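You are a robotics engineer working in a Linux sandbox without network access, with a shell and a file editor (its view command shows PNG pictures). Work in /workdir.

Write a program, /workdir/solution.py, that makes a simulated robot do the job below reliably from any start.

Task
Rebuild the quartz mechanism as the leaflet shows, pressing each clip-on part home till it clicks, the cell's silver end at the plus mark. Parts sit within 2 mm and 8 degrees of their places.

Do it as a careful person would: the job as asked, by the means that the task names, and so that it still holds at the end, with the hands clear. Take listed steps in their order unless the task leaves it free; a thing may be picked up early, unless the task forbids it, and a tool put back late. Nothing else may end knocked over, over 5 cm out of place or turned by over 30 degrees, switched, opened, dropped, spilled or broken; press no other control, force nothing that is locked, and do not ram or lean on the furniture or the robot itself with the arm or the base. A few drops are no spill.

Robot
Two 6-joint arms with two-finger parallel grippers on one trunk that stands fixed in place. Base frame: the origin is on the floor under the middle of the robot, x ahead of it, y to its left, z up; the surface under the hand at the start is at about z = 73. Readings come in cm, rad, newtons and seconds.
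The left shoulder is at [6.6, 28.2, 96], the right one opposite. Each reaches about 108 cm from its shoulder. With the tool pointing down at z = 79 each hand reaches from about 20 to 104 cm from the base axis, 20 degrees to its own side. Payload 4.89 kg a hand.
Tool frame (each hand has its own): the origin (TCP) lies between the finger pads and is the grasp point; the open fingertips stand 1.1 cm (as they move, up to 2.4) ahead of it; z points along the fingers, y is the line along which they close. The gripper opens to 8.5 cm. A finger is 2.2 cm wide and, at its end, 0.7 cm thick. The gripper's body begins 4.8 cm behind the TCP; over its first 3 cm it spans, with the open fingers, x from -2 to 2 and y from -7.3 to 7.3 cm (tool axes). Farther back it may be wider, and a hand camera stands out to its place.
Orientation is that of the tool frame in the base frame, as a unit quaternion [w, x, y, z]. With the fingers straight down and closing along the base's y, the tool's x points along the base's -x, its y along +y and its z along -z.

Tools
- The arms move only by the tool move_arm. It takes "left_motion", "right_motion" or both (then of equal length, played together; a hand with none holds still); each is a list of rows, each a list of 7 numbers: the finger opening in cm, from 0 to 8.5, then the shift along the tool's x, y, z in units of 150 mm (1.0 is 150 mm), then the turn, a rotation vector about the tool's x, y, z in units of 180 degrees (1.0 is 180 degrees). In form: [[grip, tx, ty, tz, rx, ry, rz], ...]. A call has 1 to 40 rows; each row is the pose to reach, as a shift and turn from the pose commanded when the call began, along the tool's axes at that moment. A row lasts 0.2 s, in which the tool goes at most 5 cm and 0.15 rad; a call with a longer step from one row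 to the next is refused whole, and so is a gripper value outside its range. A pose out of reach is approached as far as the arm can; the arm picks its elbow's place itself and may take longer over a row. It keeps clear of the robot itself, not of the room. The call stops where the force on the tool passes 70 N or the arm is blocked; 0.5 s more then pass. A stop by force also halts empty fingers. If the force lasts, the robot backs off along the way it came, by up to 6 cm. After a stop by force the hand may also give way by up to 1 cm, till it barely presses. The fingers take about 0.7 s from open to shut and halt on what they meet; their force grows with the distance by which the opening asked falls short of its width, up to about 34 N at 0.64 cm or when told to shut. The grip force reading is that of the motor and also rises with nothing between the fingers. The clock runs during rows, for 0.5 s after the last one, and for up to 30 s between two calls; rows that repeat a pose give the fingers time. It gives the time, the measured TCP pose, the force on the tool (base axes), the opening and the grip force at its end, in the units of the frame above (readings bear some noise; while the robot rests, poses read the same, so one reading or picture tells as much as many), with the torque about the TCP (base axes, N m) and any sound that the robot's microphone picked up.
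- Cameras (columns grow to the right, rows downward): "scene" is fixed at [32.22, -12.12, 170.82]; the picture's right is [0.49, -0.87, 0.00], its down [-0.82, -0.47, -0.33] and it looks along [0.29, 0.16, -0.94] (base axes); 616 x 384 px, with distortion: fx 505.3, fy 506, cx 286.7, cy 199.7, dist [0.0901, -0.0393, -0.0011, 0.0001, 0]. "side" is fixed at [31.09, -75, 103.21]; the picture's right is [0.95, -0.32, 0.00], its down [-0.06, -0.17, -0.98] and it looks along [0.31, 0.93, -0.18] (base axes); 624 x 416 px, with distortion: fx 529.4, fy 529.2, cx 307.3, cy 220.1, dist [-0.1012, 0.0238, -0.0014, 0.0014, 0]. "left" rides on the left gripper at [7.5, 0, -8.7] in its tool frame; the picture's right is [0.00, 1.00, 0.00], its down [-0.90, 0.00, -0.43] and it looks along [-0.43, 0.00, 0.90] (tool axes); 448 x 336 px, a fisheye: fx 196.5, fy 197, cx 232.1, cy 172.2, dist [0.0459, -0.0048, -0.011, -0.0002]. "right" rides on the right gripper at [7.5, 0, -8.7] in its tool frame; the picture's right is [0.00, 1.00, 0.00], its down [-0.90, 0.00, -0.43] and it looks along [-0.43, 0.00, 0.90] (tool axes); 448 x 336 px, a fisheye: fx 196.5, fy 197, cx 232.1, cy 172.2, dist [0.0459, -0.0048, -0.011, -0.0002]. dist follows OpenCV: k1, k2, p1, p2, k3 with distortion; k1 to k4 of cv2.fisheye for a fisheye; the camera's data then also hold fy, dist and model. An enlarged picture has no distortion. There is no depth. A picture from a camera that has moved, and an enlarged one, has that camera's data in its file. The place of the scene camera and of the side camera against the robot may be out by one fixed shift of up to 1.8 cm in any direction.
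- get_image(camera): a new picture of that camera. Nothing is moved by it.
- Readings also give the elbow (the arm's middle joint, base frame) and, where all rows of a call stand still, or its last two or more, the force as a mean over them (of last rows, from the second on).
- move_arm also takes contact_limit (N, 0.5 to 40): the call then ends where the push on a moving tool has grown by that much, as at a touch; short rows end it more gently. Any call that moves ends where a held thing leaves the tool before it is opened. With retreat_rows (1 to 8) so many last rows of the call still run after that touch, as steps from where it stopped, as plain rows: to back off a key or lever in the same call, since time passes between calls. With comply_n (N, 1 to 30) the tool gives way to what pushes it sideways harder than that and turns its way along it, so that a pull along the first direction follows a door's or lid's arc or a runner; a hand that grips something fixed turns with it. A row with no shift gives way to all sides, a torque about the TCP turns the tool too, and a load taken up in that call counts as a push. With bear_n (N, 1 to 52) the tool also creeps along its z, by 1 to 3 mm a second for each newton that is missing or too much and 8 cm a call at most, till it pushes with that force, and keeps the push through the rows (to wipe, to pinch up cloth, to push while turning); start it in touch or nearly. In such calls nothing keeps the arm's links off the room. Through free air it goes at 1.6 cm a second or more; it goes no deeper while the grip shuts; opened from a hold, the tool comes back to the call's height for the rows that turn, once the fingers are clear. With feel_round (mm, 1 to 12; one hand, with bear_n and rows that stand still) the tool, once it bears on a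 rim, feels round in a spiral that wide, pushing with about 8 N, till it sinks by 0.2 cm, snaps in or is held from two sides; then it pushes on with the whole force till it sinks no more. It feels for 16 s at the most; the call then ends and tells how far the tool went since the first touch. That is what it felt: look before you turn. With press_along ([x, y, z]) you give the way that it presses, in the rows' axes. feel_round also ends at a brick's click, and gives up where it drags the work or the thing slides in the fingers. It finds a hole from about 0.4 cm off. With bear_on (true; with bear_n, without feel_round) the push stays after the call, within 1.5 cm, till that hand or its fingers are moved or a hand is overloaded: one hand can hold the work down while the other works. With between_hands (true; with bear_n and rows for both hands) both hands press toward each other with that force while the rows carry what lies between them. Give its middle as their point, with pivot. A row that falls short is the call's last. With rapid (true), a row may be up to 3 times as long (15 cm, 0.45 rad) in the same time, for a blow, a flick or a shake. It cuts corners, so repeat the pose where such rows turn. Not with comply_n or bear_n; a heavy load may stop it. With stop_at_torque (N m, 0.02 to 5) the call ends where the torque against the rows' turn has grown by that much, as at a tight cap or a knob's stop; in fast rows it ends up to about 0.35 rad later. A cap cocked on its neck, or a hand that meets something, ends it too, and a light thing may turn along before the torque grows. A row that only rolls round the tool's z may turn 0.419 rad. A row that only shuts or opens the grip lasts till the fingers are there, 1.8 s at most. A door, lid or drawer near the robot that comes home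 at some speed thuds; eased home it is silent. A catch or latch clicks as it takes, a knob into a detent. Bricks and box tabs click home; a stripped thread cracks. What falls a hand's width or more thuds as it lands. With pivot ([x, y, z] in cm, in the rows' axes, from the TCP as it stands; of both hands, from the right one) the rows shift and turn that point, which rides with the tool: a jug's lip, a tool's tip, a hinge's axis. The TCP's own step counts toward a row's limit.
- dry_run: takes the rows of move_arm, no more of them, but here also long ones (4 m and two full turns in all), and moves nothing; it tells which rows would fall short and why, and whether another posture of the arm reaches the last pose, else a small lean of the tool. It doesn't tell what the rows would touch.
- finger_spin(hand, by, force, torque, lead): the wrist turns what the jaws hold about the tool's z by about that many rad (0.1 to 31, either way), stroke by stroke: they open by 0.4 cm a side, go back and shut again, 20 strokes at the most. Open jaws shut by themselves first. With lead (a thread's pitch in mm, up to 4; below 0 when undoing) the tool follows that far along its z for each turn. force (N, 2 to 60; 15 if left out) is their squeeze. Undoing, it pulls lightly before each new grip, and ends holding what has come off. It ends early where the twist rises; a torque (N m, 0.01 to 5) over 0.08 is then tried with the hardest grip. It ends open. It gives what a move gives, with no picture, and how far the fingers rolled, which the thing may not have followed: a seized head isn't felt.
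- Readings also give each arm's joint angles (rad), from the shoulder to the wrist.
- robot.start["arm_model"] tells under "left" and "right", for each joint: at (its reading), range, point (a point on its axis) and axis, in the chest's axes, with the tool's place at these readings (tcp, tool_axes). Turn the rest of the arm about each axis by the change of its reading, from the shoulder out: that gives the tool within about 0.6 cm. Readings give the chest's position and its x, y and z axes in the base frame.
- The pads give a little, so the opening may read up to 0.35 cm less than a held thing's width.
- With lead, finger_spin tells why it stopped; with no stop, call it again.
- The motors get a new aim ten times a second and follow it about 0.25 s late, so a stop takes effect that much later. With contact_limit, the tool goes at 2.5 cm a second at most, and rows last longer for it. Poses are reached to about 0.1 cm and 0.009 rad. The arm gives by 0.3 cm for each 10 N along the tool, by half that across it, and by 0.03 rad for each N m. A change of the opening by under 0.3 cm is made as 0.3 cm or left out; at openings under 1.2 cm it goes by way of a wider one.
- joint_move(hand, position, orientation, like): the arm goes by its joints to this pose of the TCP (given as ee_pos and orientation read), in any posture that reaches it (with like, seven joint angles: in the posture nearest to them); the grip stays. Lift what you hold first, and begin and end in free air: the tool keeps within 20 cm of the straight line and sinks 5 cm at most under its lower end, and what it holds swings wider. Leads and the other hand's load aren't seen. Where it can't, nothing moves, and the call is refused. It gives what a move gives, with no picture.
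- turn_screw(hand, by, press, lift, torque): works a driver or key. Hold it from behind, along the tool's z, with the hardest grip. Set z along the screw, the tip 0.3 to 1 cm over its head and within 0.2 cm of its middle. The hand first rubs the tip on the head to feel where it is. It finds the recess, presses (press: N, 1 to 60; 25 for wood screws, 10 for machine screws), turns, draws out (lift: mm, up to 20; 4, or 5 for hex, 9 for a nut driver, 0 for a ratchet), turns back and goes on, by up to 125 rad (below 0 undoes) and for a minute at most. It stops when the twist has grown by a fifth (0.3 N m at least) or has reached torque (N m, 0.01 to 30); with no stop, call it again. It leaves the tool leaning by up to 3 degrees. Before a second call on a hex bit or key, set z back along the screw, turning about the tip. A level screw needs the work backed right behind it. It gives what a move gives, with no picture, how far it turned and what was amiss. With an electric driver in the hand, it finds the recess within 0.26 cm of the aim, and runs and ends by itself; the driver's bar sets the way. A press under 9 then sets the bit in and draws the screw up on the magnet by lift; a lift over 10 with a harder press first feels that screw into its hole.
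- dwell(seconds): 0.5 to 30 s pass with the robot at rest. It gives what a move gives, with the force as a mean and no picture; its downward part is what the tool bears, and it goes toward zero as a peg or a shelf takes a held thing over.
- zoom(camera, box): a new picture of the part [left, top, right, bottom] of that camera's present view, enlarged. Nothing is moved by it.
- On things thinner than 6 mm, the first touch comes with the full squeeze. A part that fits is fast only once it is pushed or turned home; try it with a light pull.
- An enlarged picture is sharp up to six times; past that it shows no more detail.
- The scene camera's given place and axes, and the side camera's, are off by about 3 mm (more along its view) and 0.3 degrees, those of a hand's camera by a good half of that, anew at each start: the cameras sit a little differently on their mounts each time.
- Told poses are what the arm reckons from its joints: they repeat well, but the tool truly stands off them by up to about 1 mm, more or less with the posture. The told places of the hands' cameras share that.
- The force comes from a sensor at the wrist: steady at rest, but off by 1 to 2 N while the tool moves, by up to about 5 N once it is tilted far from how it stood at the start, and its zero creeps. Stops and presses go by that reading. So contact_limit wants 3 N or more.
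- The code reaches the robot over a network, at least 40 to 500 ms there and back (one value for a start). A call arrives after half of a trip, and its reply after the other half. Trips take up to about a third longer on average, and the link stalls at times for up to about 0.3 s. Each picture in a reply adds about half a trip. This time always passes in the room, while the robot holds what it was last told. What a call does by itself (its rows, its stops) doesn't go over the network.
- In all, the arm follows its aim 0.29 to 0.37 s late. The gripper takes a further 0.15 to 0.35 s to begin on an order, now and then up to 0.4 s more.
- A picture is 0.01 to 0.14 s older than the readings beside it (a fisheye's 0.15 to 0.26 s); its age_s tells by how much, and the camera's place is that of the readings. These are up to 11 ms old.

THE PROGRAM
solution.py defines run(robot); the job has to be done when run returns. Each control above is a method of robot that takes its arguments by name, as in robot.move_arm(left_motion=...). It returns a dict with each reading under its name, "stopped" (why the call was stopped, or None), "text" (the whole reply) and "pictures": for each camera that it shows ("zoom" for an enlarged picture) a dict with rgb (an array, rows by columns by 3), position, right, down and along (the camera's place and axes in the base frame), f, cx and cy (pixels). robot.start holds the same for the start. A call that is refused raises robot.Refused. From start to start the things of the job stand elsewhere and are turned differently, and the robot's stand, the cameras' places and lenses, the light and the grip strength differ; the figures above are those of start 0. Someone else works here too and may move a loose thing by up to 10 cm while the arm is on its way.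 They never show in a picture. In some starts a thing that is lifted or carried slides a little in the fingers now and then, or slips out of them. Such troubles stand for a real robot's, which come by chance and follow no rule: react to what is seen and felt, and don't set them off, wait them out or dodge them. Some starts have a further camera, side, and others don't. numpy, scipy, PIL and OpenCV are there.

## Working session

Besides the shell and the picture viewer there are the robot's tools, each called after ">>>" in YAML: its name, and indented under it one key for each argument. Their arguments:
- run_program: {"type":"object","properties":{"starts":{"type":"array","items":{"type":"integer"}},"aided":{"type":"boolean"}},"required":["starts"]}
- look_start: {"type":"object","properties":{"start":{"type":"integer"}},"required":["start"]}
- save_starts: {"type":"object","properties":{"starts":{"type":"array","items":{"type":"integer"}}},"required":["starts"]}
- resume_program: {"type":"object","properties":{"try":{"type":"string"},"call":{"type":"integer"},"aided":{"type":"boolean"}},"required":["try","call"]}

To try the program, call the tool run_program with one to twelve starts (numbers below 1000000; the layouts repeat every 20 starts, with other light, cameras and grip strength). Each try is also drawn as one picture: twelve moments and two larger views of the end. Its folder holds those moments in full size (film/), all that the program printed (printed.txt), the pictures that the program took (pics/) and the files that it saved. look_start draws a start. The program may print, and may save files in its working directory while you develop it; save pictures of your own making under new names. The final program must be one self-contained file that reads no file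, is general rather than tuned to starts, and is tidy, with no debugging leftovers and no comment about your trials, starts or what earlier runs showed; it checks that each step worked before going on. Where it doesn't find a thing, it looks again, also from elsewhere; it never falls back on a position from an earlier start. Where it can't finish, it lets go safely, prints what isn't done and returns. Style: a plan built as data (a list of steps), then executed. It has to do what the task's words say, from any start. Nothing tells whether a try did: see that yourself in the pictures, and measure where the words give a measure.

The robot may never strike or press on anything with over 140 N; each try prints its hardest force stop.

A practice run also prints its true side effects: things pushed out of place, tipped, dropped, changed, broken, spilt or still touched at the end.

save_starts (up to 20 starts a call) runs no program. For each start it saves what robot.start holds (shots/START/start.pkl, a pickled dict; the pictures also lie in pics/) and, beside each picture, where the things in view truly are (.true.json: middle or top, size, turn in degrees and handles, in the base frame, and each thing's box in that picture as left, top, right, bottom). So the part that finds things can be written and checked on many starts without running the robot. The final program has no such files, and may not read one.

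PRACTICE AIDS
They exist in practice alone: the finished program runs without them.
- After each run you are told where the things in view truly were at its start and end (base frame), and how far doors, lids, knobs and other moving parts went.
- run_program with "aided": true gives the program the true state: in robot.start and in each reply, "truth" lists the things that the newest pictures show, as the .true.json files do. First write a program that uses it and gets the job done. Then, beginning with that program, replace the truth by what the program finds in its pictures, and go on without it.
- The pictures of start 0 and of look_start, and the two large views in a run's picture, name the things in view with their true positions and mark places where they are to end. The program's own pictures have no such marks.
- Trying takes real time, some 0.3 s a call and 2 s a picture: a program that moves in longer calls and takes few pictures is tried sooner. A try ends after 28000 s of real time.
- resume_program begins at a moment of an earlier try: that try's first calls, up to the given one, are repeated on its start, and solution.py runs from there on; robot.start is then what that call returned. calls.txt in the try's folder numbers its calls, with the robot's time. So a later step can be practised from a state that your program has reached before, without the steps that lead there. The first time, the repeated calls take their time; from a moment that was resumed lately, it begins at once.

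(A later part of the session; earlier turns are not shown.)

```bash
cd /workdir && cat src/g_seeing.py
```

```text
# ---------------------------------------------------------------- where everything is

SEEN, SURE = 0.4, 0.55


def hole_contrast(view, cover):
    """How much the place of the cover's hole differs, all round, from the plastic beside it."""
    rings = np.array([[ring_edge(*COVER_HOLE, r, 2.05, r * np.pi / 8)[:, :3] for r in radii]
                      for radii in ((0.08, 0.14, 0.2), (0.39, 0.45, 0.51))])
    contrasts = []
    for shift in product((-0.08, 0, 0.08), (-0.08, 0, 0.08), [0]):
        inner, outer = (np.log(view.sample(pixels).mean(axis=0) + 4)
                        for pixels in view.project(carry(cover, rings + shift)))
        contrasts.append(np.percentile(norm(inner - outer, axis=1), 30))
    return max(contrasts)


class Changes:
    """What differs between two views from the same place."""

    def __init__(self, before, after):
        pixels = np.dstack(np.meshgrid(*map(np.arange, after.size)))
        old = np.log(before.sample(before.project(after.on_level(pixels, np.array([0, 0, TABLE + 1])))).clip(0) + 12)
        new = np.log(after.smooth + 12)
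        new -= cv2.medianBlur(cv2.resize(new - old, (16, 16), interpolation=cv2.INTER_AREA), 5).mean(axis=(0, 1))
        beyond = np.maximum(new - cv2.dilate(old, np.ones((3, 3))), cv2.erode(old, np.ones((3, 3))) - new)
        self.view, self.image = after, np.clip((norm(beyond.clip(0), axis=2) - 0.05) / 0.15, 0, 1)
        glare = np.minimum(np.exp(old) - 12, after.smooth).min(axis=2) > 225
        self.image[glare | (pixels[..., 1] > after.finger_row)] = 0

    def forget(self, points):
        """Makes less of the change where these points are seen."""
        hull = cv2.convexHull(np.round(self.view.project(points)).astype(np.int32))
        region = cv2.dilate(cv2.fillConvexPoly(np.zeros_like(self.image), hull, 1), np.ones((7, 7)))
        self.image *= 1 - 0.8 * region

    def share(self, points):
        """The share of these points that are seen changed."""
        column, row = np.round(self.view.project(points).clip(0, self.view.size - 1)).astype(int).T
        return cv2.dilate(self.image, np.ones((3, 3)))[row, column].mean()

    def places(self, size, near):
        """The places where most has changed over a stretch of this size; nearness to a point counts too."""
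        view, found = self.view, []
        scale = view.f / (view.eye[2] - TABLE)
        plan = view.on_level(np.dstack(np.meshgrid(*map(np.arange, view.size))), np.array([0, 0, TABLE + 1.2]))
        score = cv2.GaussianBlur(self.image, (0, 0), 0.6 * size * scale) / (1 + (norm(plan - near, axis=2) / 20) ** 2)
        while len(found) < 4 and score.max() > 0.02:
            found.append(plan[np.unravel_index(score.argmax(), score.shape)])
            score[norm(plan - found[-1], axis=2) < 1.5 * size + 1] = 0
        return found


def red_end(view, cell):
    """How much redder the cell is at its minus end than at its plus end."""
    ends = np.array([lattice((x - 0.3, x + 0.3), (0, 0), (0.72, 0.72), step=0.1) for x in (-1.9, 1.9)])
    minus, plus = np.log(view.sample(view.project(carry(cell, ends))).mean(axis=1).clip(0) + 4) @ (1, -1, 0)
    return minus - plus


TELLTALES = {"smoky cover": hole_contrast, "red cell": red_end}


def at_rest(name, T):
    """The pose, tipped onto the side of the part's hull that lies under its middle."""
    points = cloud_of(name, T)
    middle, sides = points.mean(axis=0), ConvexHull(points).equations
    under = sides[np.argmax(sides[:, 2] / (sides[:, :3] @ middle + sides[:, 3]))]
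    return plumbed(T, -under[:3], middle)


def locate(name, views, around, changes, hints):
    """The pose of a part that may lie any way up, about a place in plan or at one of the hinted poses."""
    shape, (middle, size) = ALL_ROUND[name], ball_of(name)
    rough, fine = ([view.shrunk(min(pixels * norm(view.eye - around) / view.f / size, 1)) for view in views]
                   for pixels in (24, 60))

    def refine(T, pictures):
        return fit(shape, T, pictures, [0.5] * 3 + [0.3] * 3, reaches=(4, 3, 3, 2, 2, 1.5), frame=T @ twist(middle))

    def evidence(found, pictures):
        T, points = found.pose, cloud_of(name, found.pose)
        seen = sum(len(apart(view.outline(shape, T, spacing=2), carry(inv(T), view.eye), size / 12))
                   for view in pictures)
        hinted = any(norm(untwist(inv(hint) @ T)) < 0.7 for hint in hints)
        likely = (0.5 + changes.share(points)) * (1 + 0.1 * (T[2, 2] > 0.95) + 0.4 * hinted)
        return max(found.support - 0.35, 0.01) * seen * likely * (points[:, 2].min() > TABLE - 0.5)

    span, starts = np.arange(-1, 1, size / (16 + 8 * size)) * (1 + size / 2), []
    for low in (TABLE, TABLE + 2.3):
        places = np.array(list(product(around[0] + span, around[1] + span, np.arange(low, low + 2.3, size / 12))))
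        count = 8000 if PARTS[name].teeth is None else 1200
        starts += [start.pose for start in search_all_round(shape, middle, size, rough, places, count)[:40]]
    starts += [T for T in hints if norm(carry(T, middle)[:2] - around[:2]) < 1 + size]
    likely = sorted((refine(T, rough) for T in starts), key=lambda found: -evidence(found, rough))
    flips = [about(middle, np.pi * axis) for axis in np.vstack([np.zeros(3), np.eye(3)])]
    free = [refine(refine(found.pose @ flip, rough).pose, fine) for found in likely[:8] for flip in flips]
    resting = [fit(shape, at_rest(name, T), fine, [0.5] * 3 + [0, 0, 0.3], frame=twist(carry(T, middle)))
               for T, support in free if support > best_of(free).support - 0.35]
    T, support = max(free + [Fit(T, support + 0.05) for T, support in resting], key=lambda found: evidence(found, fine))
    if PARTS[name].teeth:
        toothed = [SHAPES[name][0], *shape[2:]]
        starts = [P for Q in (T, at_rest(name, T)) for P in phases(name, Q)]
        T, support = best_of([Fit(T, support)] + [fit(toothed, P, fine, [0.2] * 3 + [0.1] * 3) for P in starts])
    if name in ("hanger plate", "smoky cover") and T[2, 2] < 0:
        T = T @ flips[2]
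    if name in TELLTALES:
        T = max((T, T @ flips[3]), key=lambda P: sum(TELLTALES[name](view, P) for view in views))
    return Fit(T, support)


class Scene:
    """The poses of the things, and the ways to measure them in pictures."""

    def __init__(self):
        self.where, self.placed, self.in_vain = {}, [], []
        self.board_of = {name: board for board, names in BOARDS.items() for name in names}

    def seat(self, name):
        return self.where["housing"] @ PARTS[name].seat

    def middle(self, name):
        return carry(self.where[name], (0, 0, 0.6))

    def on_bench(self, point):
        """Whether a point lies well within the bench's top."""
        place = carry(inv(self.where["housing"]), point)[:2]
        return ((place > BENCH.min(axis=0) + 8) & (place < BENCH.max(axis=0) - 8)).all()

    def built(self):
        """What stands in the housing and may hide something."""
        return [(SHAPES[name], self.seat(name)) for name in self.placed if name != "smoky cover"]

    def obstacles(self, *left_out):
        """Points on all that stands on the bench."""
        return np.vstack([cloud(SHAPES[name], T) for name, T in self.where.items()
                          if name not in (*left_out, "leaflet")])

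    def surroundings(self, name, shift=(0, 0, 0)):
        """Points on the table and on all other things: close together near a part, sparser farther off."""
        middle, size = ball_of(name)
        x, y, _ = carry(self.where[name], middle) + shift
        found = []
        for step, reach in ((0.12, size + 2.5), (0.8, 25)):
            table = lattice((x - reach, x + reach), (y - reach, y + reach), (TABLE, TABLE), step=step)
            points = np.vstack([table, *(surface(SHAPES[other], T, 0.8 if other == "leaflet" else step)
                                         for other, T in self.where.items() if other != name)])
            points = points[norm(points[:, :2] - (x, y), axis=1) < reach]
            found.append(points[np.unique(np.round(1.5 * points / step), axis=0, return_index=True)[1]])
        return np.vstack(found)

    def leaflet(self):
        return cloud(SHAPES["leaflet"], self.where["leaflet"], 0.8)

    def set_board(self, board, T):
        self.where[board] = T
        for name, home in self.board_of.items():
            if home == board:
                self.where[name] = T @ pose(*BOARDS[board][name])

    def read_plan(self, plan):
        """Finds all that is still to be fitted. Gives the names of what it does not find."""
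        for name in ("housing", "leaflet"):
            if name not in self.where:
                found = plan.find(MARKS[name])[0]
                if found.support < 0.35:
                    return [name]
                height = TABLE + FLOOR_HEIGHT * (name == "housing")
                self.where[name] = pose(*found.pose[:2, 3], height, yaw_of(found.pose))
        plan.keep_to(BENCH, self.where["housing"])
        plan.erase([JIG[0].outline, oblong(-1.5, 1.5, 4, 7.9 if "hanger plate" in self.placed else 5.9)],
                   self.where["housing"])
        plan.erase([oblong(-25, 25, 0, 40)], self.where["leaflet"])
        missing = []
        for board in BOARDS:
            names = [name for name, home in self.board_of.items() if home == board]
            mark = board_mark(board, names)
            if mark.patches:
                found = plan.find(mark)[0]
                if found.support > 0.3:
                    self.set_board(board, found.pose)
                elif board not in self.where:
                    missing.append(board)
                    continue
            slots = [SLOTS[name][0].outline + BOARDS[board][name][:2] for name in names if name in SLOTS]
            plan.erase([outline for _, outline in mark.patches] + slots, self.where[board])
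        for name in dict.fromkeys([*LOOSE, *PARTS]):
            if name not in self.placed and name not in self.board_of:
                found = self.likeliest(name, plan)
                if found.support < 0.12:
                    missing.append(name)
                    self.where.pop(name, None)
                else:
                    self.where[name] = found.pose
                    if name == "smoky cover":
                        self.where[name] = min(self.rests(name), key=lambda T: T[2, 3])
                    plan.erase([outline for _, outline in MARKS[name].patches], found.pose)
        return missing

    def likeliest(self, name, plan):
        """Where a loose part matches best by tint and by outline; places tried in vain count less."""
        found = [Fit(None, 0.0)]
        for T, score in plan.find(MARKS[name], 4) if name in MARKS else []:
            if score > 0.2:
                score *= plan.likeness(SHAPES[name], T) * 0.7 ** self.times_in_vain(name, T[:2, 3])
                found.append(Fit(T, score))
        return best_of(found)

    def doubt(self, name):
        """A part was not found where it was thought to be."""
        at = self.where[name][:2, 3]
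        if name in MARKS and self.times_in_vain(name, at):
            self.board_of.pop(name, None)
        self.in_vain.append((name, at))

    def times_in_vain(self, name, at):
        return sum(other == name and norm(place - at) < 1.5 for other, place in self.in_vain)

    def rests(self, name):
        """The ways in which a part may lie about where it was last seen."""
        T = self.where[name]
        if name in self.board_of or T[2, 3] > TABLE and self.inside("housing", T, 0, JIG[1]):
            return [T]
        T, edge, heights = pose(*T[:2, 3], TABLE, yaw_of(T)), 2.8 if name == "red cell" else 1.2, {0.0}
        for other in (*BOARDS, "smoky cover"):
            if other in self.where and other not in (name, *self.placed) and self.inside(other, T, edge):
                feet = [self.where[other]] if other in BOARDS else self.rests(other)
                heights |= {foot[2, 3] - TABLE + SHAPES[other][0].z1 for foot in feet}
                heights -= {0.0} if self.inside(other, T, -edge) else set()
        for board, places in BOARDS.items():
            if name in places and norm(carry(self.where[board], places[name])[:2] - T[:2, 3]) < 1.5:
                heights.add(places[name][2])
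        rests = [pose(z=height) @ T for height in heights]
        if name == "red cell" and len(heights) > 1:
            rests += [T @ twist((0, 0, 0.55), (0, lean, 0)) for lean in (-0.22, 0.22)]
        return rests

    def settled(self, name, T, views):
        """The pose, moved along the line of sight onto the top that the part all but touches."""
        lowest = min(cloud_of(name, T), key=lambda point: point[2])
        blocks = [("housing", JIG[0]), ("housing", JIG[1]), *((board, SHAPES[board][0]) for board in BOARDS)]
        tops = [self.where[other][2, 3] + block.z1 for other, block in blocks
                if self.inside(other, twist(lowest), 0.3, block)]
        gap = min(lowest[2] - np.array([TABLE, *tops]), key=abs)
        sight = np.mean([view.eye for view in views], axis=0) - lowest
        return twist(-gap * sight / sight[2]) @ T if abs(gap) < 0.4 else T

    def way_off_cover(self, name):
        """The way that leads a loose part straight off the loose cover's nearest wall; zero if the two are apart."""
        cover, T = "smoky cover", self.where[name]
        loose = set(self.where) - {*self.placed, *self.board_of}
        if name != cover and {name, cover} <= loose and self.inside(cover, T, radius_of(name)):
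            place = carry(inv(self.where[cover]), T[:3, 3])[:2]
            across = np.argmax(np.abs(place) - SHAPES[cover][0].outline.max(axis=0))
            return np.sign(place[across]) * self.where[cover][:3, across]
        return np.zeros(3)

    def inside(self, other, T, margin, block=None):
        half = (block or SHAPES[other][0]).outline.max(axis=0)
        return (np.abs(carry(inv(self.where[other]), T[:3, 3])[:2]) < half + margin).all()

    def same_place(self, name, T, other):
        """Whether a part lies as it did, but for a turn that leaves it much the same."""
        middle = ball_of(name)[0]
        return norm(carry(T, middle) - carry(other, middle)) < 0.4 and abs(T[:3, 2] @ other[:3, 2]) > 0.95

    def lies_in_seat(self, name):
        """Whether a part lies in its seat, or so over it that it only has to be pressed."""
        part = PARTS[name]
        offsets = np.array([untwist(inv(self.seat(name)) @ self.where[name] @ spin) for spin in spins(name)])
        return (np.abs(offsets) < (0.2, 0.2, 0.2 + part.clips * part.entry, 0.2, 0.2, 0.2)).all(axis=1).any()

    def measure_board(self, board, view):
        """Measures a board anew. Gives how far it is from where it was thought to be."""
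        shape, before = SHAPES[board], self.where[board]
        found = fit(shape, search(shape, [before], view, 0.6)[0].pose, [view], [0.3, 0.3, 0.03, 0, 0, 0.02])
        shift = pose(*found.pose[:2, 3], before[2, 3], yaw_of(found.pose)) @ inv(before)
        if found.support < SEEN:
            return np.eye(4)
        self.set_board(board, shift @ before)
        return shift

    def measure(self, name, view):
        """Measures a part where it waits. Tells whether it is there."""
        shape, before = SHAPES[name], self.where[name]
        if name in SLOTS:
            found = self.measure_in_slot(name, view)
        else:
            play = [0.3, 0.3, 0.06, 0.002, 0.03 if name == "red cell" else 0.002, 0.1]
            for radius, widest in ((1.0, 8), (2.5, 20)):
                turns = [0] if PARTS[name].teeth is not None else np.radians(range(-widest, widest + 1, 4))
                starts = [P @ pose(yaw=turn) for T in self.rests(name) for P in phases(name, T) for turn in turns]
                found = best_of(fit(shape, start.pose, [view], play)
                                for start in search(shape, starts, view, radius)[:3])
                if found.support > SURE:
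                    break
        if found.support < (SEEN if name in self.board_of else SURE):
            return False
        T = found.pose
        if name == "smoky cover":
            T = max((T, T @ pose(yaw=np.pi)), key=lambda P: hole_contrast(view, P))
        if name in self.board_of:
            board, turn = self.board_of[name], wrap(yaw_of(T) - yaw_of(before)) * (radius_of(name) > 1.8)
            self.set_board(board, pose(*T[:2, 3], 0, turn) @ pose(*-before[:2, 3]) @ self.where[board])
        self.where[name] = T
        return True

    def measure_in_slot(self, name, view):
        """A thin part leans in its slot. Gives the pose in which it would stand upright there."""
        plate, axis = SHAPES[name][0], np.array([1, 0, 0] if name == "circuit card" else [0, 1, 0])
        starts = [self.where[name] @ pose(yaw=turn) for turn in np.radians([-4, 0, 4])]
        shapes = [[*SLOTS[name], Turned(plate, about((0, 0, 0.33), axis * lean))] for lean in (-0.09, 0, 0.09)]
        return best_of(fit(shape, search(shape, starts, view, 0.9)[0].pose, [view], [0.3, 0.3, 0.04, 0, 0, 0.05])
                       for shape in shapes)

    def measure_held(self, name, hand, held, view):
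        """Fits a part in the hand's frame; it may have slid since it was last seen there."""
        shape, pads = SHAPES[name], hand.at @ pose(z=0.2 - tip_depth(hand.gap))
        starts, roll, spin, enough = [hand.at @ held], 0.003, 0.05 if PARTS[name].teeth else 0.01, 0.85
        if PARTS[name].teeth is not None:
            starts = [search(shape, phases(name, starts[0]), view, 0.25)[0].pose]
        elif "contact" in name:
            starts = [starts[0] @ about((0, 0, 1.55), (0, turn, 0)) for turn in (-0.08, -0.04, 0, 0.04, 0.08)]
            shape, roll, enough = CONTACT_FOOT, 0.03, SEEN
        near = best_of(fit(shape, T, [view], [0.1, 0.05, 0.03, roll, 0.02, spin], frame=pads) for T in starts)
        if near.support > enough:
            return Fit(inv(hand.at) @ near.pose, near.support)
        swivels = name == "bridge plate"
        slides = product((0, -0.25, -0.5), (-12, -6, 0, 6, 12), (-8, -4, 0, 4, 8) if swivels else [0])
        starts = [P for down, pitch, turn in slides for P in phases(
            name, pads @ twist((0, 0, down), np.radians([0, pitch, turn])) @ inv(pads) @ near.pose)]
        play = [0.3, 0.05, 0.3, 0.03 if swivels else roll, 0.15, 0.1 if swivels else spin]
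        slid = best_of(fit(shape, start.pose, [view], play, prior=near.pose, frame=pads)
                       for start in search(shape, starts, view, 0.6)[:2])
        found = slid if slid.support > near.support + 0.15 else near
        return Fit(inv(hand.at) @ found.pose, found.support)

    def measure_housing(self, views, shades=()):
        """Measures the housing on its jig, looking farther if it is not where it was."""
        before, shades = self.where["housing"], [*self.built(), *shades]
        for radius, turns in ((0.35, [0]), (1.2, range(-8, 9, 2))):
            start = search(HOUSING, [before @ pose(yaw=np.radians(turn)) for turn in turns], views[0], radius, shades)
            found = fit(HOUSING, start[0].pose, views, [0.1, 0.1, 0.05, 0.002, 0.002, 0.01], shades,
                        reaches=(8, 6, 4, 3, 2, 2))
            if found.support > SEEN:
                self.where["housing"] = pose(*found.pose[:2, 3], TABLE + FLOOR_HEIGHT, yaw_of(found.pose))
                return pose(*found.pose[:3, 3], yaw_of(found.pose))
        raise Trouble("the housing is not to be seen")

    def is_seated(self, name, view):
        shape, seat = SHAPES[name], self.seat(name)
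        shades = [*self.built(), (HOUSING, self.where["housing"])]
        start = search(shape, phases(name, seat), view, 0.15, shades)[0].pose
        found = fit(shape, start, [view], [0.1, 0.1, 0.05, 0.01, 0.01, 0.05], shades)
        return found.support > SEEN - 0.1 and norm(found.pose[:3, 3] - seat[:3, 3]) < 0.3
```

```bash
cd /workdir && cat src/h_grasping.py; sed -n 243,262p src/i_work.py
```

```text
# ---------------------------------------------------------------- grasps for a part that lies anyhow

Pinch = namedtuple("Pinch", "frame width patch")
# pose: the hand's. held: the part's pose in it. way: where the hand comes from. usual: the part can
# be fitted from this grip. grounded: the pads slide on what it lies on. light: they close to its width
# and no farther, since a thin plate jumps out of their corners under a hard squeeze.
Grasp = namedtuple("Grasp", "merit pose held width opening way usual grounded light", defaults=(True, False, False))
Laying = namedtuple("Laying", "cost pose propped")
# Shut fingers go down to this pose or till they touch, bear there with this force and move by the shift.
Push = namedtuple("Push", "merit pose shift force")

# The parts that are propped up to be gripped anew, and what in them points up then: slot plates lean
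# on the edge of their board, flat plates lie on their blocks.
FACES = {"circuit card": (0, -1, 0), "silver contact": (1, 0, 0), "gold contact": (-1, 0, 0)}
PROPPED = {**{name: [unit(UP + lean * np.array(face)) for lean in (-0.2, 0.07)] for name, face in FACES.items()},
           "bridge plate": [UP], "hanger plate": [UP]}
THIN = [*SLOTS, "hanger plate"]
CORNER_PITCH, CORNER_FORCE = 0.35, 8.0  # a flat plate is pinched by the corners of the pads, pressed on the table
LEANS = np.array([twist(turn=(0, pitch, 0)) @ twist(turn=(roll, 0, 0))
                  for pitch in np.radians(range(-66, 43, 6)) for roll in np.radians(range(-42, 43, 6))])


def pinch(axis, *spans, T=np.eye(4)):
    """A block of a part, to be pinched across one of its axes; the patch is where the pads can touch it."""
    middle, k = np.mean(spans, axis=1), "xyz".index(axis)
    patch = lattice(*spans[:k], (middle[k],) * 2, *spans[k + 1:], step=0.06)
    turn = {"x": (0, 0, np.pi / 2), "y": (0, 0, 0), "z": (np.pi / 2, 0, 0)}[axis]
    return Pinch(T @ twist(middle, turn), np.ptp(spans[k]), carry(T, patch))


def across(r, z0, z1):
    return pinch("y", (0, 0), (-r, r), (z0, z1))


def gear_pinches(name):
    r, hub = radius_of(name), SHAPES[name][1]
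    return [across(0.28, hub.z0, hub.z1), across(r, 0, 0.135), pinch("z", (-r, r), (-0.2, 0.2), (0, 0.135))]


CONTACT_PINCHES = [pinch("x", (-0.064, 0.064), (-0.6, 0.6), (0.18, 1.8)),
                   pinch("y", (-0.064, 0.064), (-0.6, 0.6), (0.5, 1.4))]

# The first pinch of each part is that of its usual grip.
PINCHES = {
    **{name: gear_pinches(name) for name in PARTS if "gear" in name},
    "stator plate": [pinch(axis, x, y, (0, 0.145)) for axis, x, y in (
        ("x", (-0.48, 0.48), (0, 1.9)), ("x", (-0.48, 1.94), (-1.9, -0.2)), ("y", (0.5, 1.9), (-1.906, -0.148)),
        ("y", (-0.45, 0.45), (-1.906, 1.94)), ("z", (-0.45, 0.45), (-1.9, 1.9)))],
    "rotor": [across(0.28, 0.5, 1.85), across(0.453, 0, 0.184), pinch("z", (-0.15, 0.15), (-0.15, 0.15), (0, 1.85))],
    "copper coil": [pinch("x", (-0.5, 0.5), (-1.1, 1.1), (0.5, 1.0)), pinch("y", (-0.45, 0.45), (-1.917, 1.917), (0, 0.148)),
                    pinch("z", (-0.3, 0.3), (-1.1, 1.1), (0, 1.248))],
    "circuit card": [pinch("y", (0.8, 1.9), (-0.083, 0.083), (0.2, 1.9)), pinch("y", (-1.9, 0), (-0.083, 0.083), (0.2, 1.9)),
                     pinch("x", (-1.9, 1.9), (-0.083, 0.083), (0.5, 1.3))],
    "bridge plate": [pinch("x", (-3.2, 4.4), (-1.6, -0.8), (0, 0.266)), pinch("y", (-0.6, 0.2), (-1.0, 2.35), (0, 0.266)),
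                     pinch("y", (-0.7, 0.5), (-0.68, 0.68), (0, 0.266), T=pose(3.1, -1.3, 0, -0.68))],
    "silver contact": CONTACT_PINCHES,
    "gold contact": CONTACT_PINCHES,
    "smoky cover": [pinch("y", (-4.5, 4.5), (-2.94, 2.94), (0.9, 2.05))],
    "hanger plate": [pinch("x", (-1.5, 1.5), (-0.4, 1.4), (0, 0.135)), pinch("y", (-0.7, 0.7), (-0.5, 2.5), (0, 0.135)),
                     pinch("z", (-1.5, 1.5), (-0.5, 2.0), (0, 0.135))],
    "setting wheel": [across(0.75, 0, 1.03), pinch("z", (-0.3, 0.3), (-0.3, 0.3), (0, 1.13))],
    "red cell": [pinch("y", (-2.2, 2.2), (-0.72, 0.72), (0.72, 0.72))],
}


def spins(name):
    """The turns that leave a part as it is."""
    if name == "red cell":
        return [about((0, 0, 0.72), (turn, 0, 0)) for turn in np.radians(range(0, 360, 10))]
    step = 15 if PARTS[name].teeth is not None else 180 if name == "copper coil" else 360
    return [pose(yaw=turn) for turn in np.radians(range(0, 360, step))]


def usual_grips(name):
    """Places for the fingertips, in the part's frame, from which it can be fitted."""
    part = PARTS[name]
    if part.teeth is not None:
        return [part.grip, pose(z=max(SHAPES[name][-1].z1 - 0.6 - part.grip[2, 3], 0)) @ part.grip]
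    return [part.grip, part.grip @ pose(yaw=np.pi)] if name in ("red cell", "smoky cover") else [part.grip]


def lowest_tips(points, fingertips, width, opening):
    """How far along their axis the fingertips stand when the hand first comes near one of the points."""
    x, y, z = carry(inv(fingertips), points).T
    y = np.abs(y)
    return max(np.max(z[(x > back - 0.06) & (x < front + 0.06) & (y > near + 0.04) & (y < far + 0.08)], initial=-9) - low
               for back, front, near, far, low, _ in hand_blocks(width, opening)) - tip_depth(width)


def usual_ways(name):
    """Ways to come at a part so that it can be fitted: (fingertips in its frame, pinch)."""
    leans = {"stator plate": (0, 10)}.get(name, (0, 10, -10))
    return [(grip @ twist(turn=(0, lean, 0)), PINCHES[name][0])
            for grip, lean in product(usual_grips(name), np.radians(leans))]


def other_ways(name):
    ways = []
    for block, side, lean in product(PINCHES[name], (0, np.pi), np.radians(range(0, 360, 12))):
        T = block.frame @ pose(yaw=side) @ twist(turn=(0, lean, 0))
        x = carry(inv(T), block.patch)[:, 0]
        ways += [(T @ pose(aside), block) for aside in np.arange(x.min() - 0.8, x.max() + 0.9, 0.32)]
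    return ways


def grasps(name, T, others, hand, usual):
    """The grasps for a part at this pose among the points of other things."""
    own = surface(ALL_ROUND[name], T, 0.12)
    points, tall = np.vstack([own, others]), others[others[:, 2] > own[:, 2].min() + 0.45]
    for spin, (grip, block) in product(spins(name), usual_ways(name) if usual else other_ways(name)):
        fingertips = T @ spin @ grip
        if fingertips[2, 2] < 0.66 or fingertips[2, 0] < -0.6 or not hand.reaches(hand_at(fingertips, 0)):
            continue
        x, _, z = carry(inv(grip), block.patch).T
        x, z = x[np.abs(x) < PAD_HALF - 0.03], z[np.abs(x) < PAD_HALF - 0.03]
        for more in (0.9, 0.5) if len(x) else ():
            opening, steep = min(block.width + more, 8.5), abs(fingertips[2, 0])
            lowest = lowest_tips(points, fingertips, block.width, opening)
            wanted = [0] if usual else z.max() - np.array([0.45, 0.8, 1.3])
            for level in set(np.maximum(wanted, lowest + 0.08)):
                grounded = level < lowest + 0.1 and z.max() - level < 0.3
                level, light = lowest if grounded else level, grounded and name in THIN
                bite, gripped = z.max() - level, np.column_stack([x, z])[z > level]
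                if light and (more > 0.5 or steep < 0.5
                              or lowest_tips(tall, fingertips, block.width, opening) > lowest - 0.25):
                    continue
                if bite > (0.04 if steep > CORNER_PITCH else 0.42 if name in SLOTS else 0.22):
                    merit = (2 * min(bite, 0.6) + 0.5 * min(norm(np.ptp(gripped, axis=0)), 1) + 0.6 * more
                             + (min(steep, 0.64) if light else fingertips[2, 2]) + 0.5 * min(level - lowest, 0.3))
                    grip_at = hand_at(grip @ pose(z=level), block.width)
                    yield Grasp(merit, T @ spin @ grip_at, inv(grip_at), block.width, opening, fingertips[:3, 2],
                                usual, grounded, light)


def erecting_grasps(name, T, others, hand):
    """A slot plate that leans steeply stands up on its foot between the pads."""
    part, standing = PARTS[name], plumbed(T, T[:3, 2], T[:3, 3])
    fingertips = standing @ pose(z=-part.grip[2, 3]) @ part.grip
    top = carry(inv(fingertips) @ T, (0, 0, 1.82))
    if name in SLOTS and T[2, 2] > 0.7 and abs(top[0] - carry(inv(fingertips), T[:3, 3])[0]) < 0.25:
        for opening in 2 * abs(top[1]) + np.array([1.0, 0.6]):
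            level = max(lowest_tips(others, fingertips, part.width, opening) + 0.1,
                        min(part.grip[2, 3] - 0.03, top[2] - 0.3))
            P = hand_at(fingertips @ pose(z=level), part.width)
            if top[2] - level > 0.25 and hand.reaches(P):
                yield Grasp(3 + opening - level, P, inv(P) @ standing, part.width, opening, UP)


def laying(name, held, width):
    """The lean and height over its rest at which a hand leaves a part best."""
    corners = np.vstack([list(product((back, front), (-far, far), (low, high)))
                         for back, front, _, far, low, high in hand_blocks(width, width + 1.2)])
    ups = LEANS[:, 2, :3]
    hand_low = (corners @ ups.T).min(axis=0) - 0.1
    part_low = (cloud_of(name, held) @ ups.T).min(axis=0)
    stances = [(up, 4, 0.0, True) for up in PROPPED.get(name, [])]
    stances += [(unit(up * (1, 1, 0)), 0.3, 0.7, False) for up in PROPPED[name]] if name in SLOTS else [(UP, 1, 0.5, False)]
    found = []
    for up, weight, extra, propped in stances:
        tilt = np.arccos((ups @ held[:3, :3] @ up).clip(-1, 1))
        costs = extra + weight * tilt + (0.5 + propped) * (part_low - hand_low).clip(0) + 0.15 * (1 - ups[:, 2])
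        best = costs.argmin()
        found.append(Laying(costs[best], pose(z=-min(hand_low[best], part_low[best])) @ LEANS[best], propped))
    return min(found, key=lambda way: way.cost)


def choose_grasp(name, T, others, leaflet, hand, failed):
    """A grasp from which a part can be fitted, or else the one from which it can best be laid upright."""
    def merit(grasp):
        again = sum(np.exp(-norm(untwist(inv(old.pose) @ grasp.pose)) ** 2) for old in failed)
        if grasp.usual:
            return grasp.merit - 0.6 * again
        cost, _, propped = laying(name, grasp.held, grasp.width)
        return grasp.merit - 0.6 * again - 2 * cost + 0.6 * propped

    for found in (chain(grasps(name, T, others, hand, True), erecting_grasps(name, T, others, hand)),
                  grasps(name, T, others, hand, False)):
        for grasp in sorted(found, key=merit, reverse=True):
            if clearance(leaflet, grasp.pose, 0, grasp.opening) > 0.5:
                return grasp
    return None


def pushes(name, T, others, hand):
    """Ways for shut fingers to slide a part; those into the open come first.

    They press on a plate that lies flat, and push anything else by its edge.
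    """
    own, found = cloud_of(name, T), []
    middle, low, high = own.mean(axis=0), own[:, 2].min(), own[:, 2].max()
    others = others[others[:, 2] > low + 0.12]
    walls = KDTree(np.vstack([others[:, :2], (0, 0)]))
    for angle in np.radians(range(0, 360, 15)):
        frame = pose(*middle[:2], low, angle)
        x, y, _ = carry(inv(frame), own).T
        starts = [(tips(ahead, 0, high - low - 0.1, heading), 4.5) for ahead in (0, 0.5, 0.9)
                  for heading in (90, -90, 0, 180) if name in THIN and high - low < 0.75]
        ends = [(0.72, tips(0, 0, 0, heading)) for heading in (90, -90)]
        ends += [(1.1, tips(0, 0, 0.2, heading, pitch)) for heading, pitch in ((0, 10), (180, -10))]
        starts += [(pose(x[np.abs(y - aside) < 1.82 - half].min() - half - 0.2, aside) @ end, 0)
                   for half, end in ends for aside in (0, -0.5, 0.5)]
        starts = [(frame @ hand_at(start, 0), force) for start, force in starts]
        for far in (0.9, 1.8, 3.0, 4.5):
            shifts = np.outer(np.linspace(0, far, 2 + int(far / 0.5)), frame[:3, 0])
            gaps = [walls.query((own + shift)[::3, :2])[0] for shift in shifts]
            if min(gap.min() for gap in gaps[1:]) < min(gaps[0].min(), 0.15) - 0.03:
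                break
            for P, force in starts:
                if hand.reaches(P) and min(clearance(others, twist(shift) @ P, 0, 0) for shift in shifts) > 0.08:
                    merit = min(gaps[-1].min(), 1.5) + np.minimum(gaps[-1], 2.5).mean() - 0.1 * far
                    found.append(Push(merit, pose(z=-0.3) @ P, shifts[-1] + 0.2 * frame[:3, 0], force))
                    break
    return sorted(found, key=lambda push: -push.merit)


def nudges(name, T, others, hand, lot):
    """Strokes of a corner of the shut fingers that stir a part which is hemmed in. They are drawn by lot."""
    own, found = surface(ALL_ROUND[name], T, 0.12), []
    others = others[others[:, 2] > own[:, 2].min() - 0.3]
    for _ in range(2500):
        touched, (heading, angle) = lot.choice(own), lot.uniform(0, 360, 2)
        pitch, way = lot.choice((-40, -25, 25)), pose(yaw=np.radians(angle))[:3, 0]
        through = tips(*touched, heading, pitch) @ pose(-np.sign(pitch) * PAD_HALF)
        start, stroke, moved = hand_at(twist(-way) @ through, 0), 0.0, 0.0
        if not hand.reaches(start) or clearance(own, start, 0, 0) < 0.12:
            continue
        while stroke < 3 and moved < 1.2 and clearance(others, twist(stroke * way) @ start, 0, 0) > 0.08:
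            moved += 0.2 * (moved > 0 or clearance(own, twist(stroke * way) @ start, 0, 0) <= 0)
            stroke += 0.2
        if moved > 0.3:
            walls = KDTree(np.vstack([others[others[:, 2] > own[:, 2].mean(), :2], (0, 0)]))
            gaps = [walls.query((own + far * way)[::3, :2])[0] for far in np.arange(0, moved, 0.2)]
            blocked = 0.2 * sum(gap.min() < min(gaps[0].min(), 0.1) - 0.03 for gap in gaps)
            merit = moved - blocked + np.minimum(gaps[-1], 1).mean()
            found.append(Push(merit, start, (stroke - 0.2 - max(blocked - 0.4, 0)) * way, 0))
    return sorted(found, key=lambda push: -push.merit)
            if touched or hand.lower(pose(z=-0.35) @ P, 3.0):
                hand.bear(CORNER_FORCE if abs(P[2, 0]) > CORNER_PITCH else 4.0)
        elif abs(hand.at[2, 3] - P[2, 3]) > 0.08:
            hand.send([pose(z=np.clip(P[2, 3] - hand.at[2, 3], -0.2, 0.2)) @ hand.aim] * 2)

    def pick(self, name, grasp):
        part, hand, scene = PARTS[name], self.hand, self.scene
        self.astray, self.laid, self.grasp, self.strikes = scene.middle(name), scene.where[name], grasp, 0
        self.failed.append(grasp)
        self.misses += 1
        self.reach_for(name, grasp)
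        hand.fingers(grasp.width if grasp.light else 0)
        if not hand.holds(grasp.width):
            raise Trouble(f"the fingers missed the {name}")
        held = twist(carry(inv(hand.at), grasp.pose[:3, 3]) * (1, 0, 1)) @ grasp.held
        higher = pose(z=hand_at(held @ part.grip, part.width)[2, 3])
        if grasp.usual and "contact" in name and higher[2, 3] > 0.14:
            hand.let_go()
            hand.settle(higher @ hand.at, step=0.3)
            hand.fingers(0)
```

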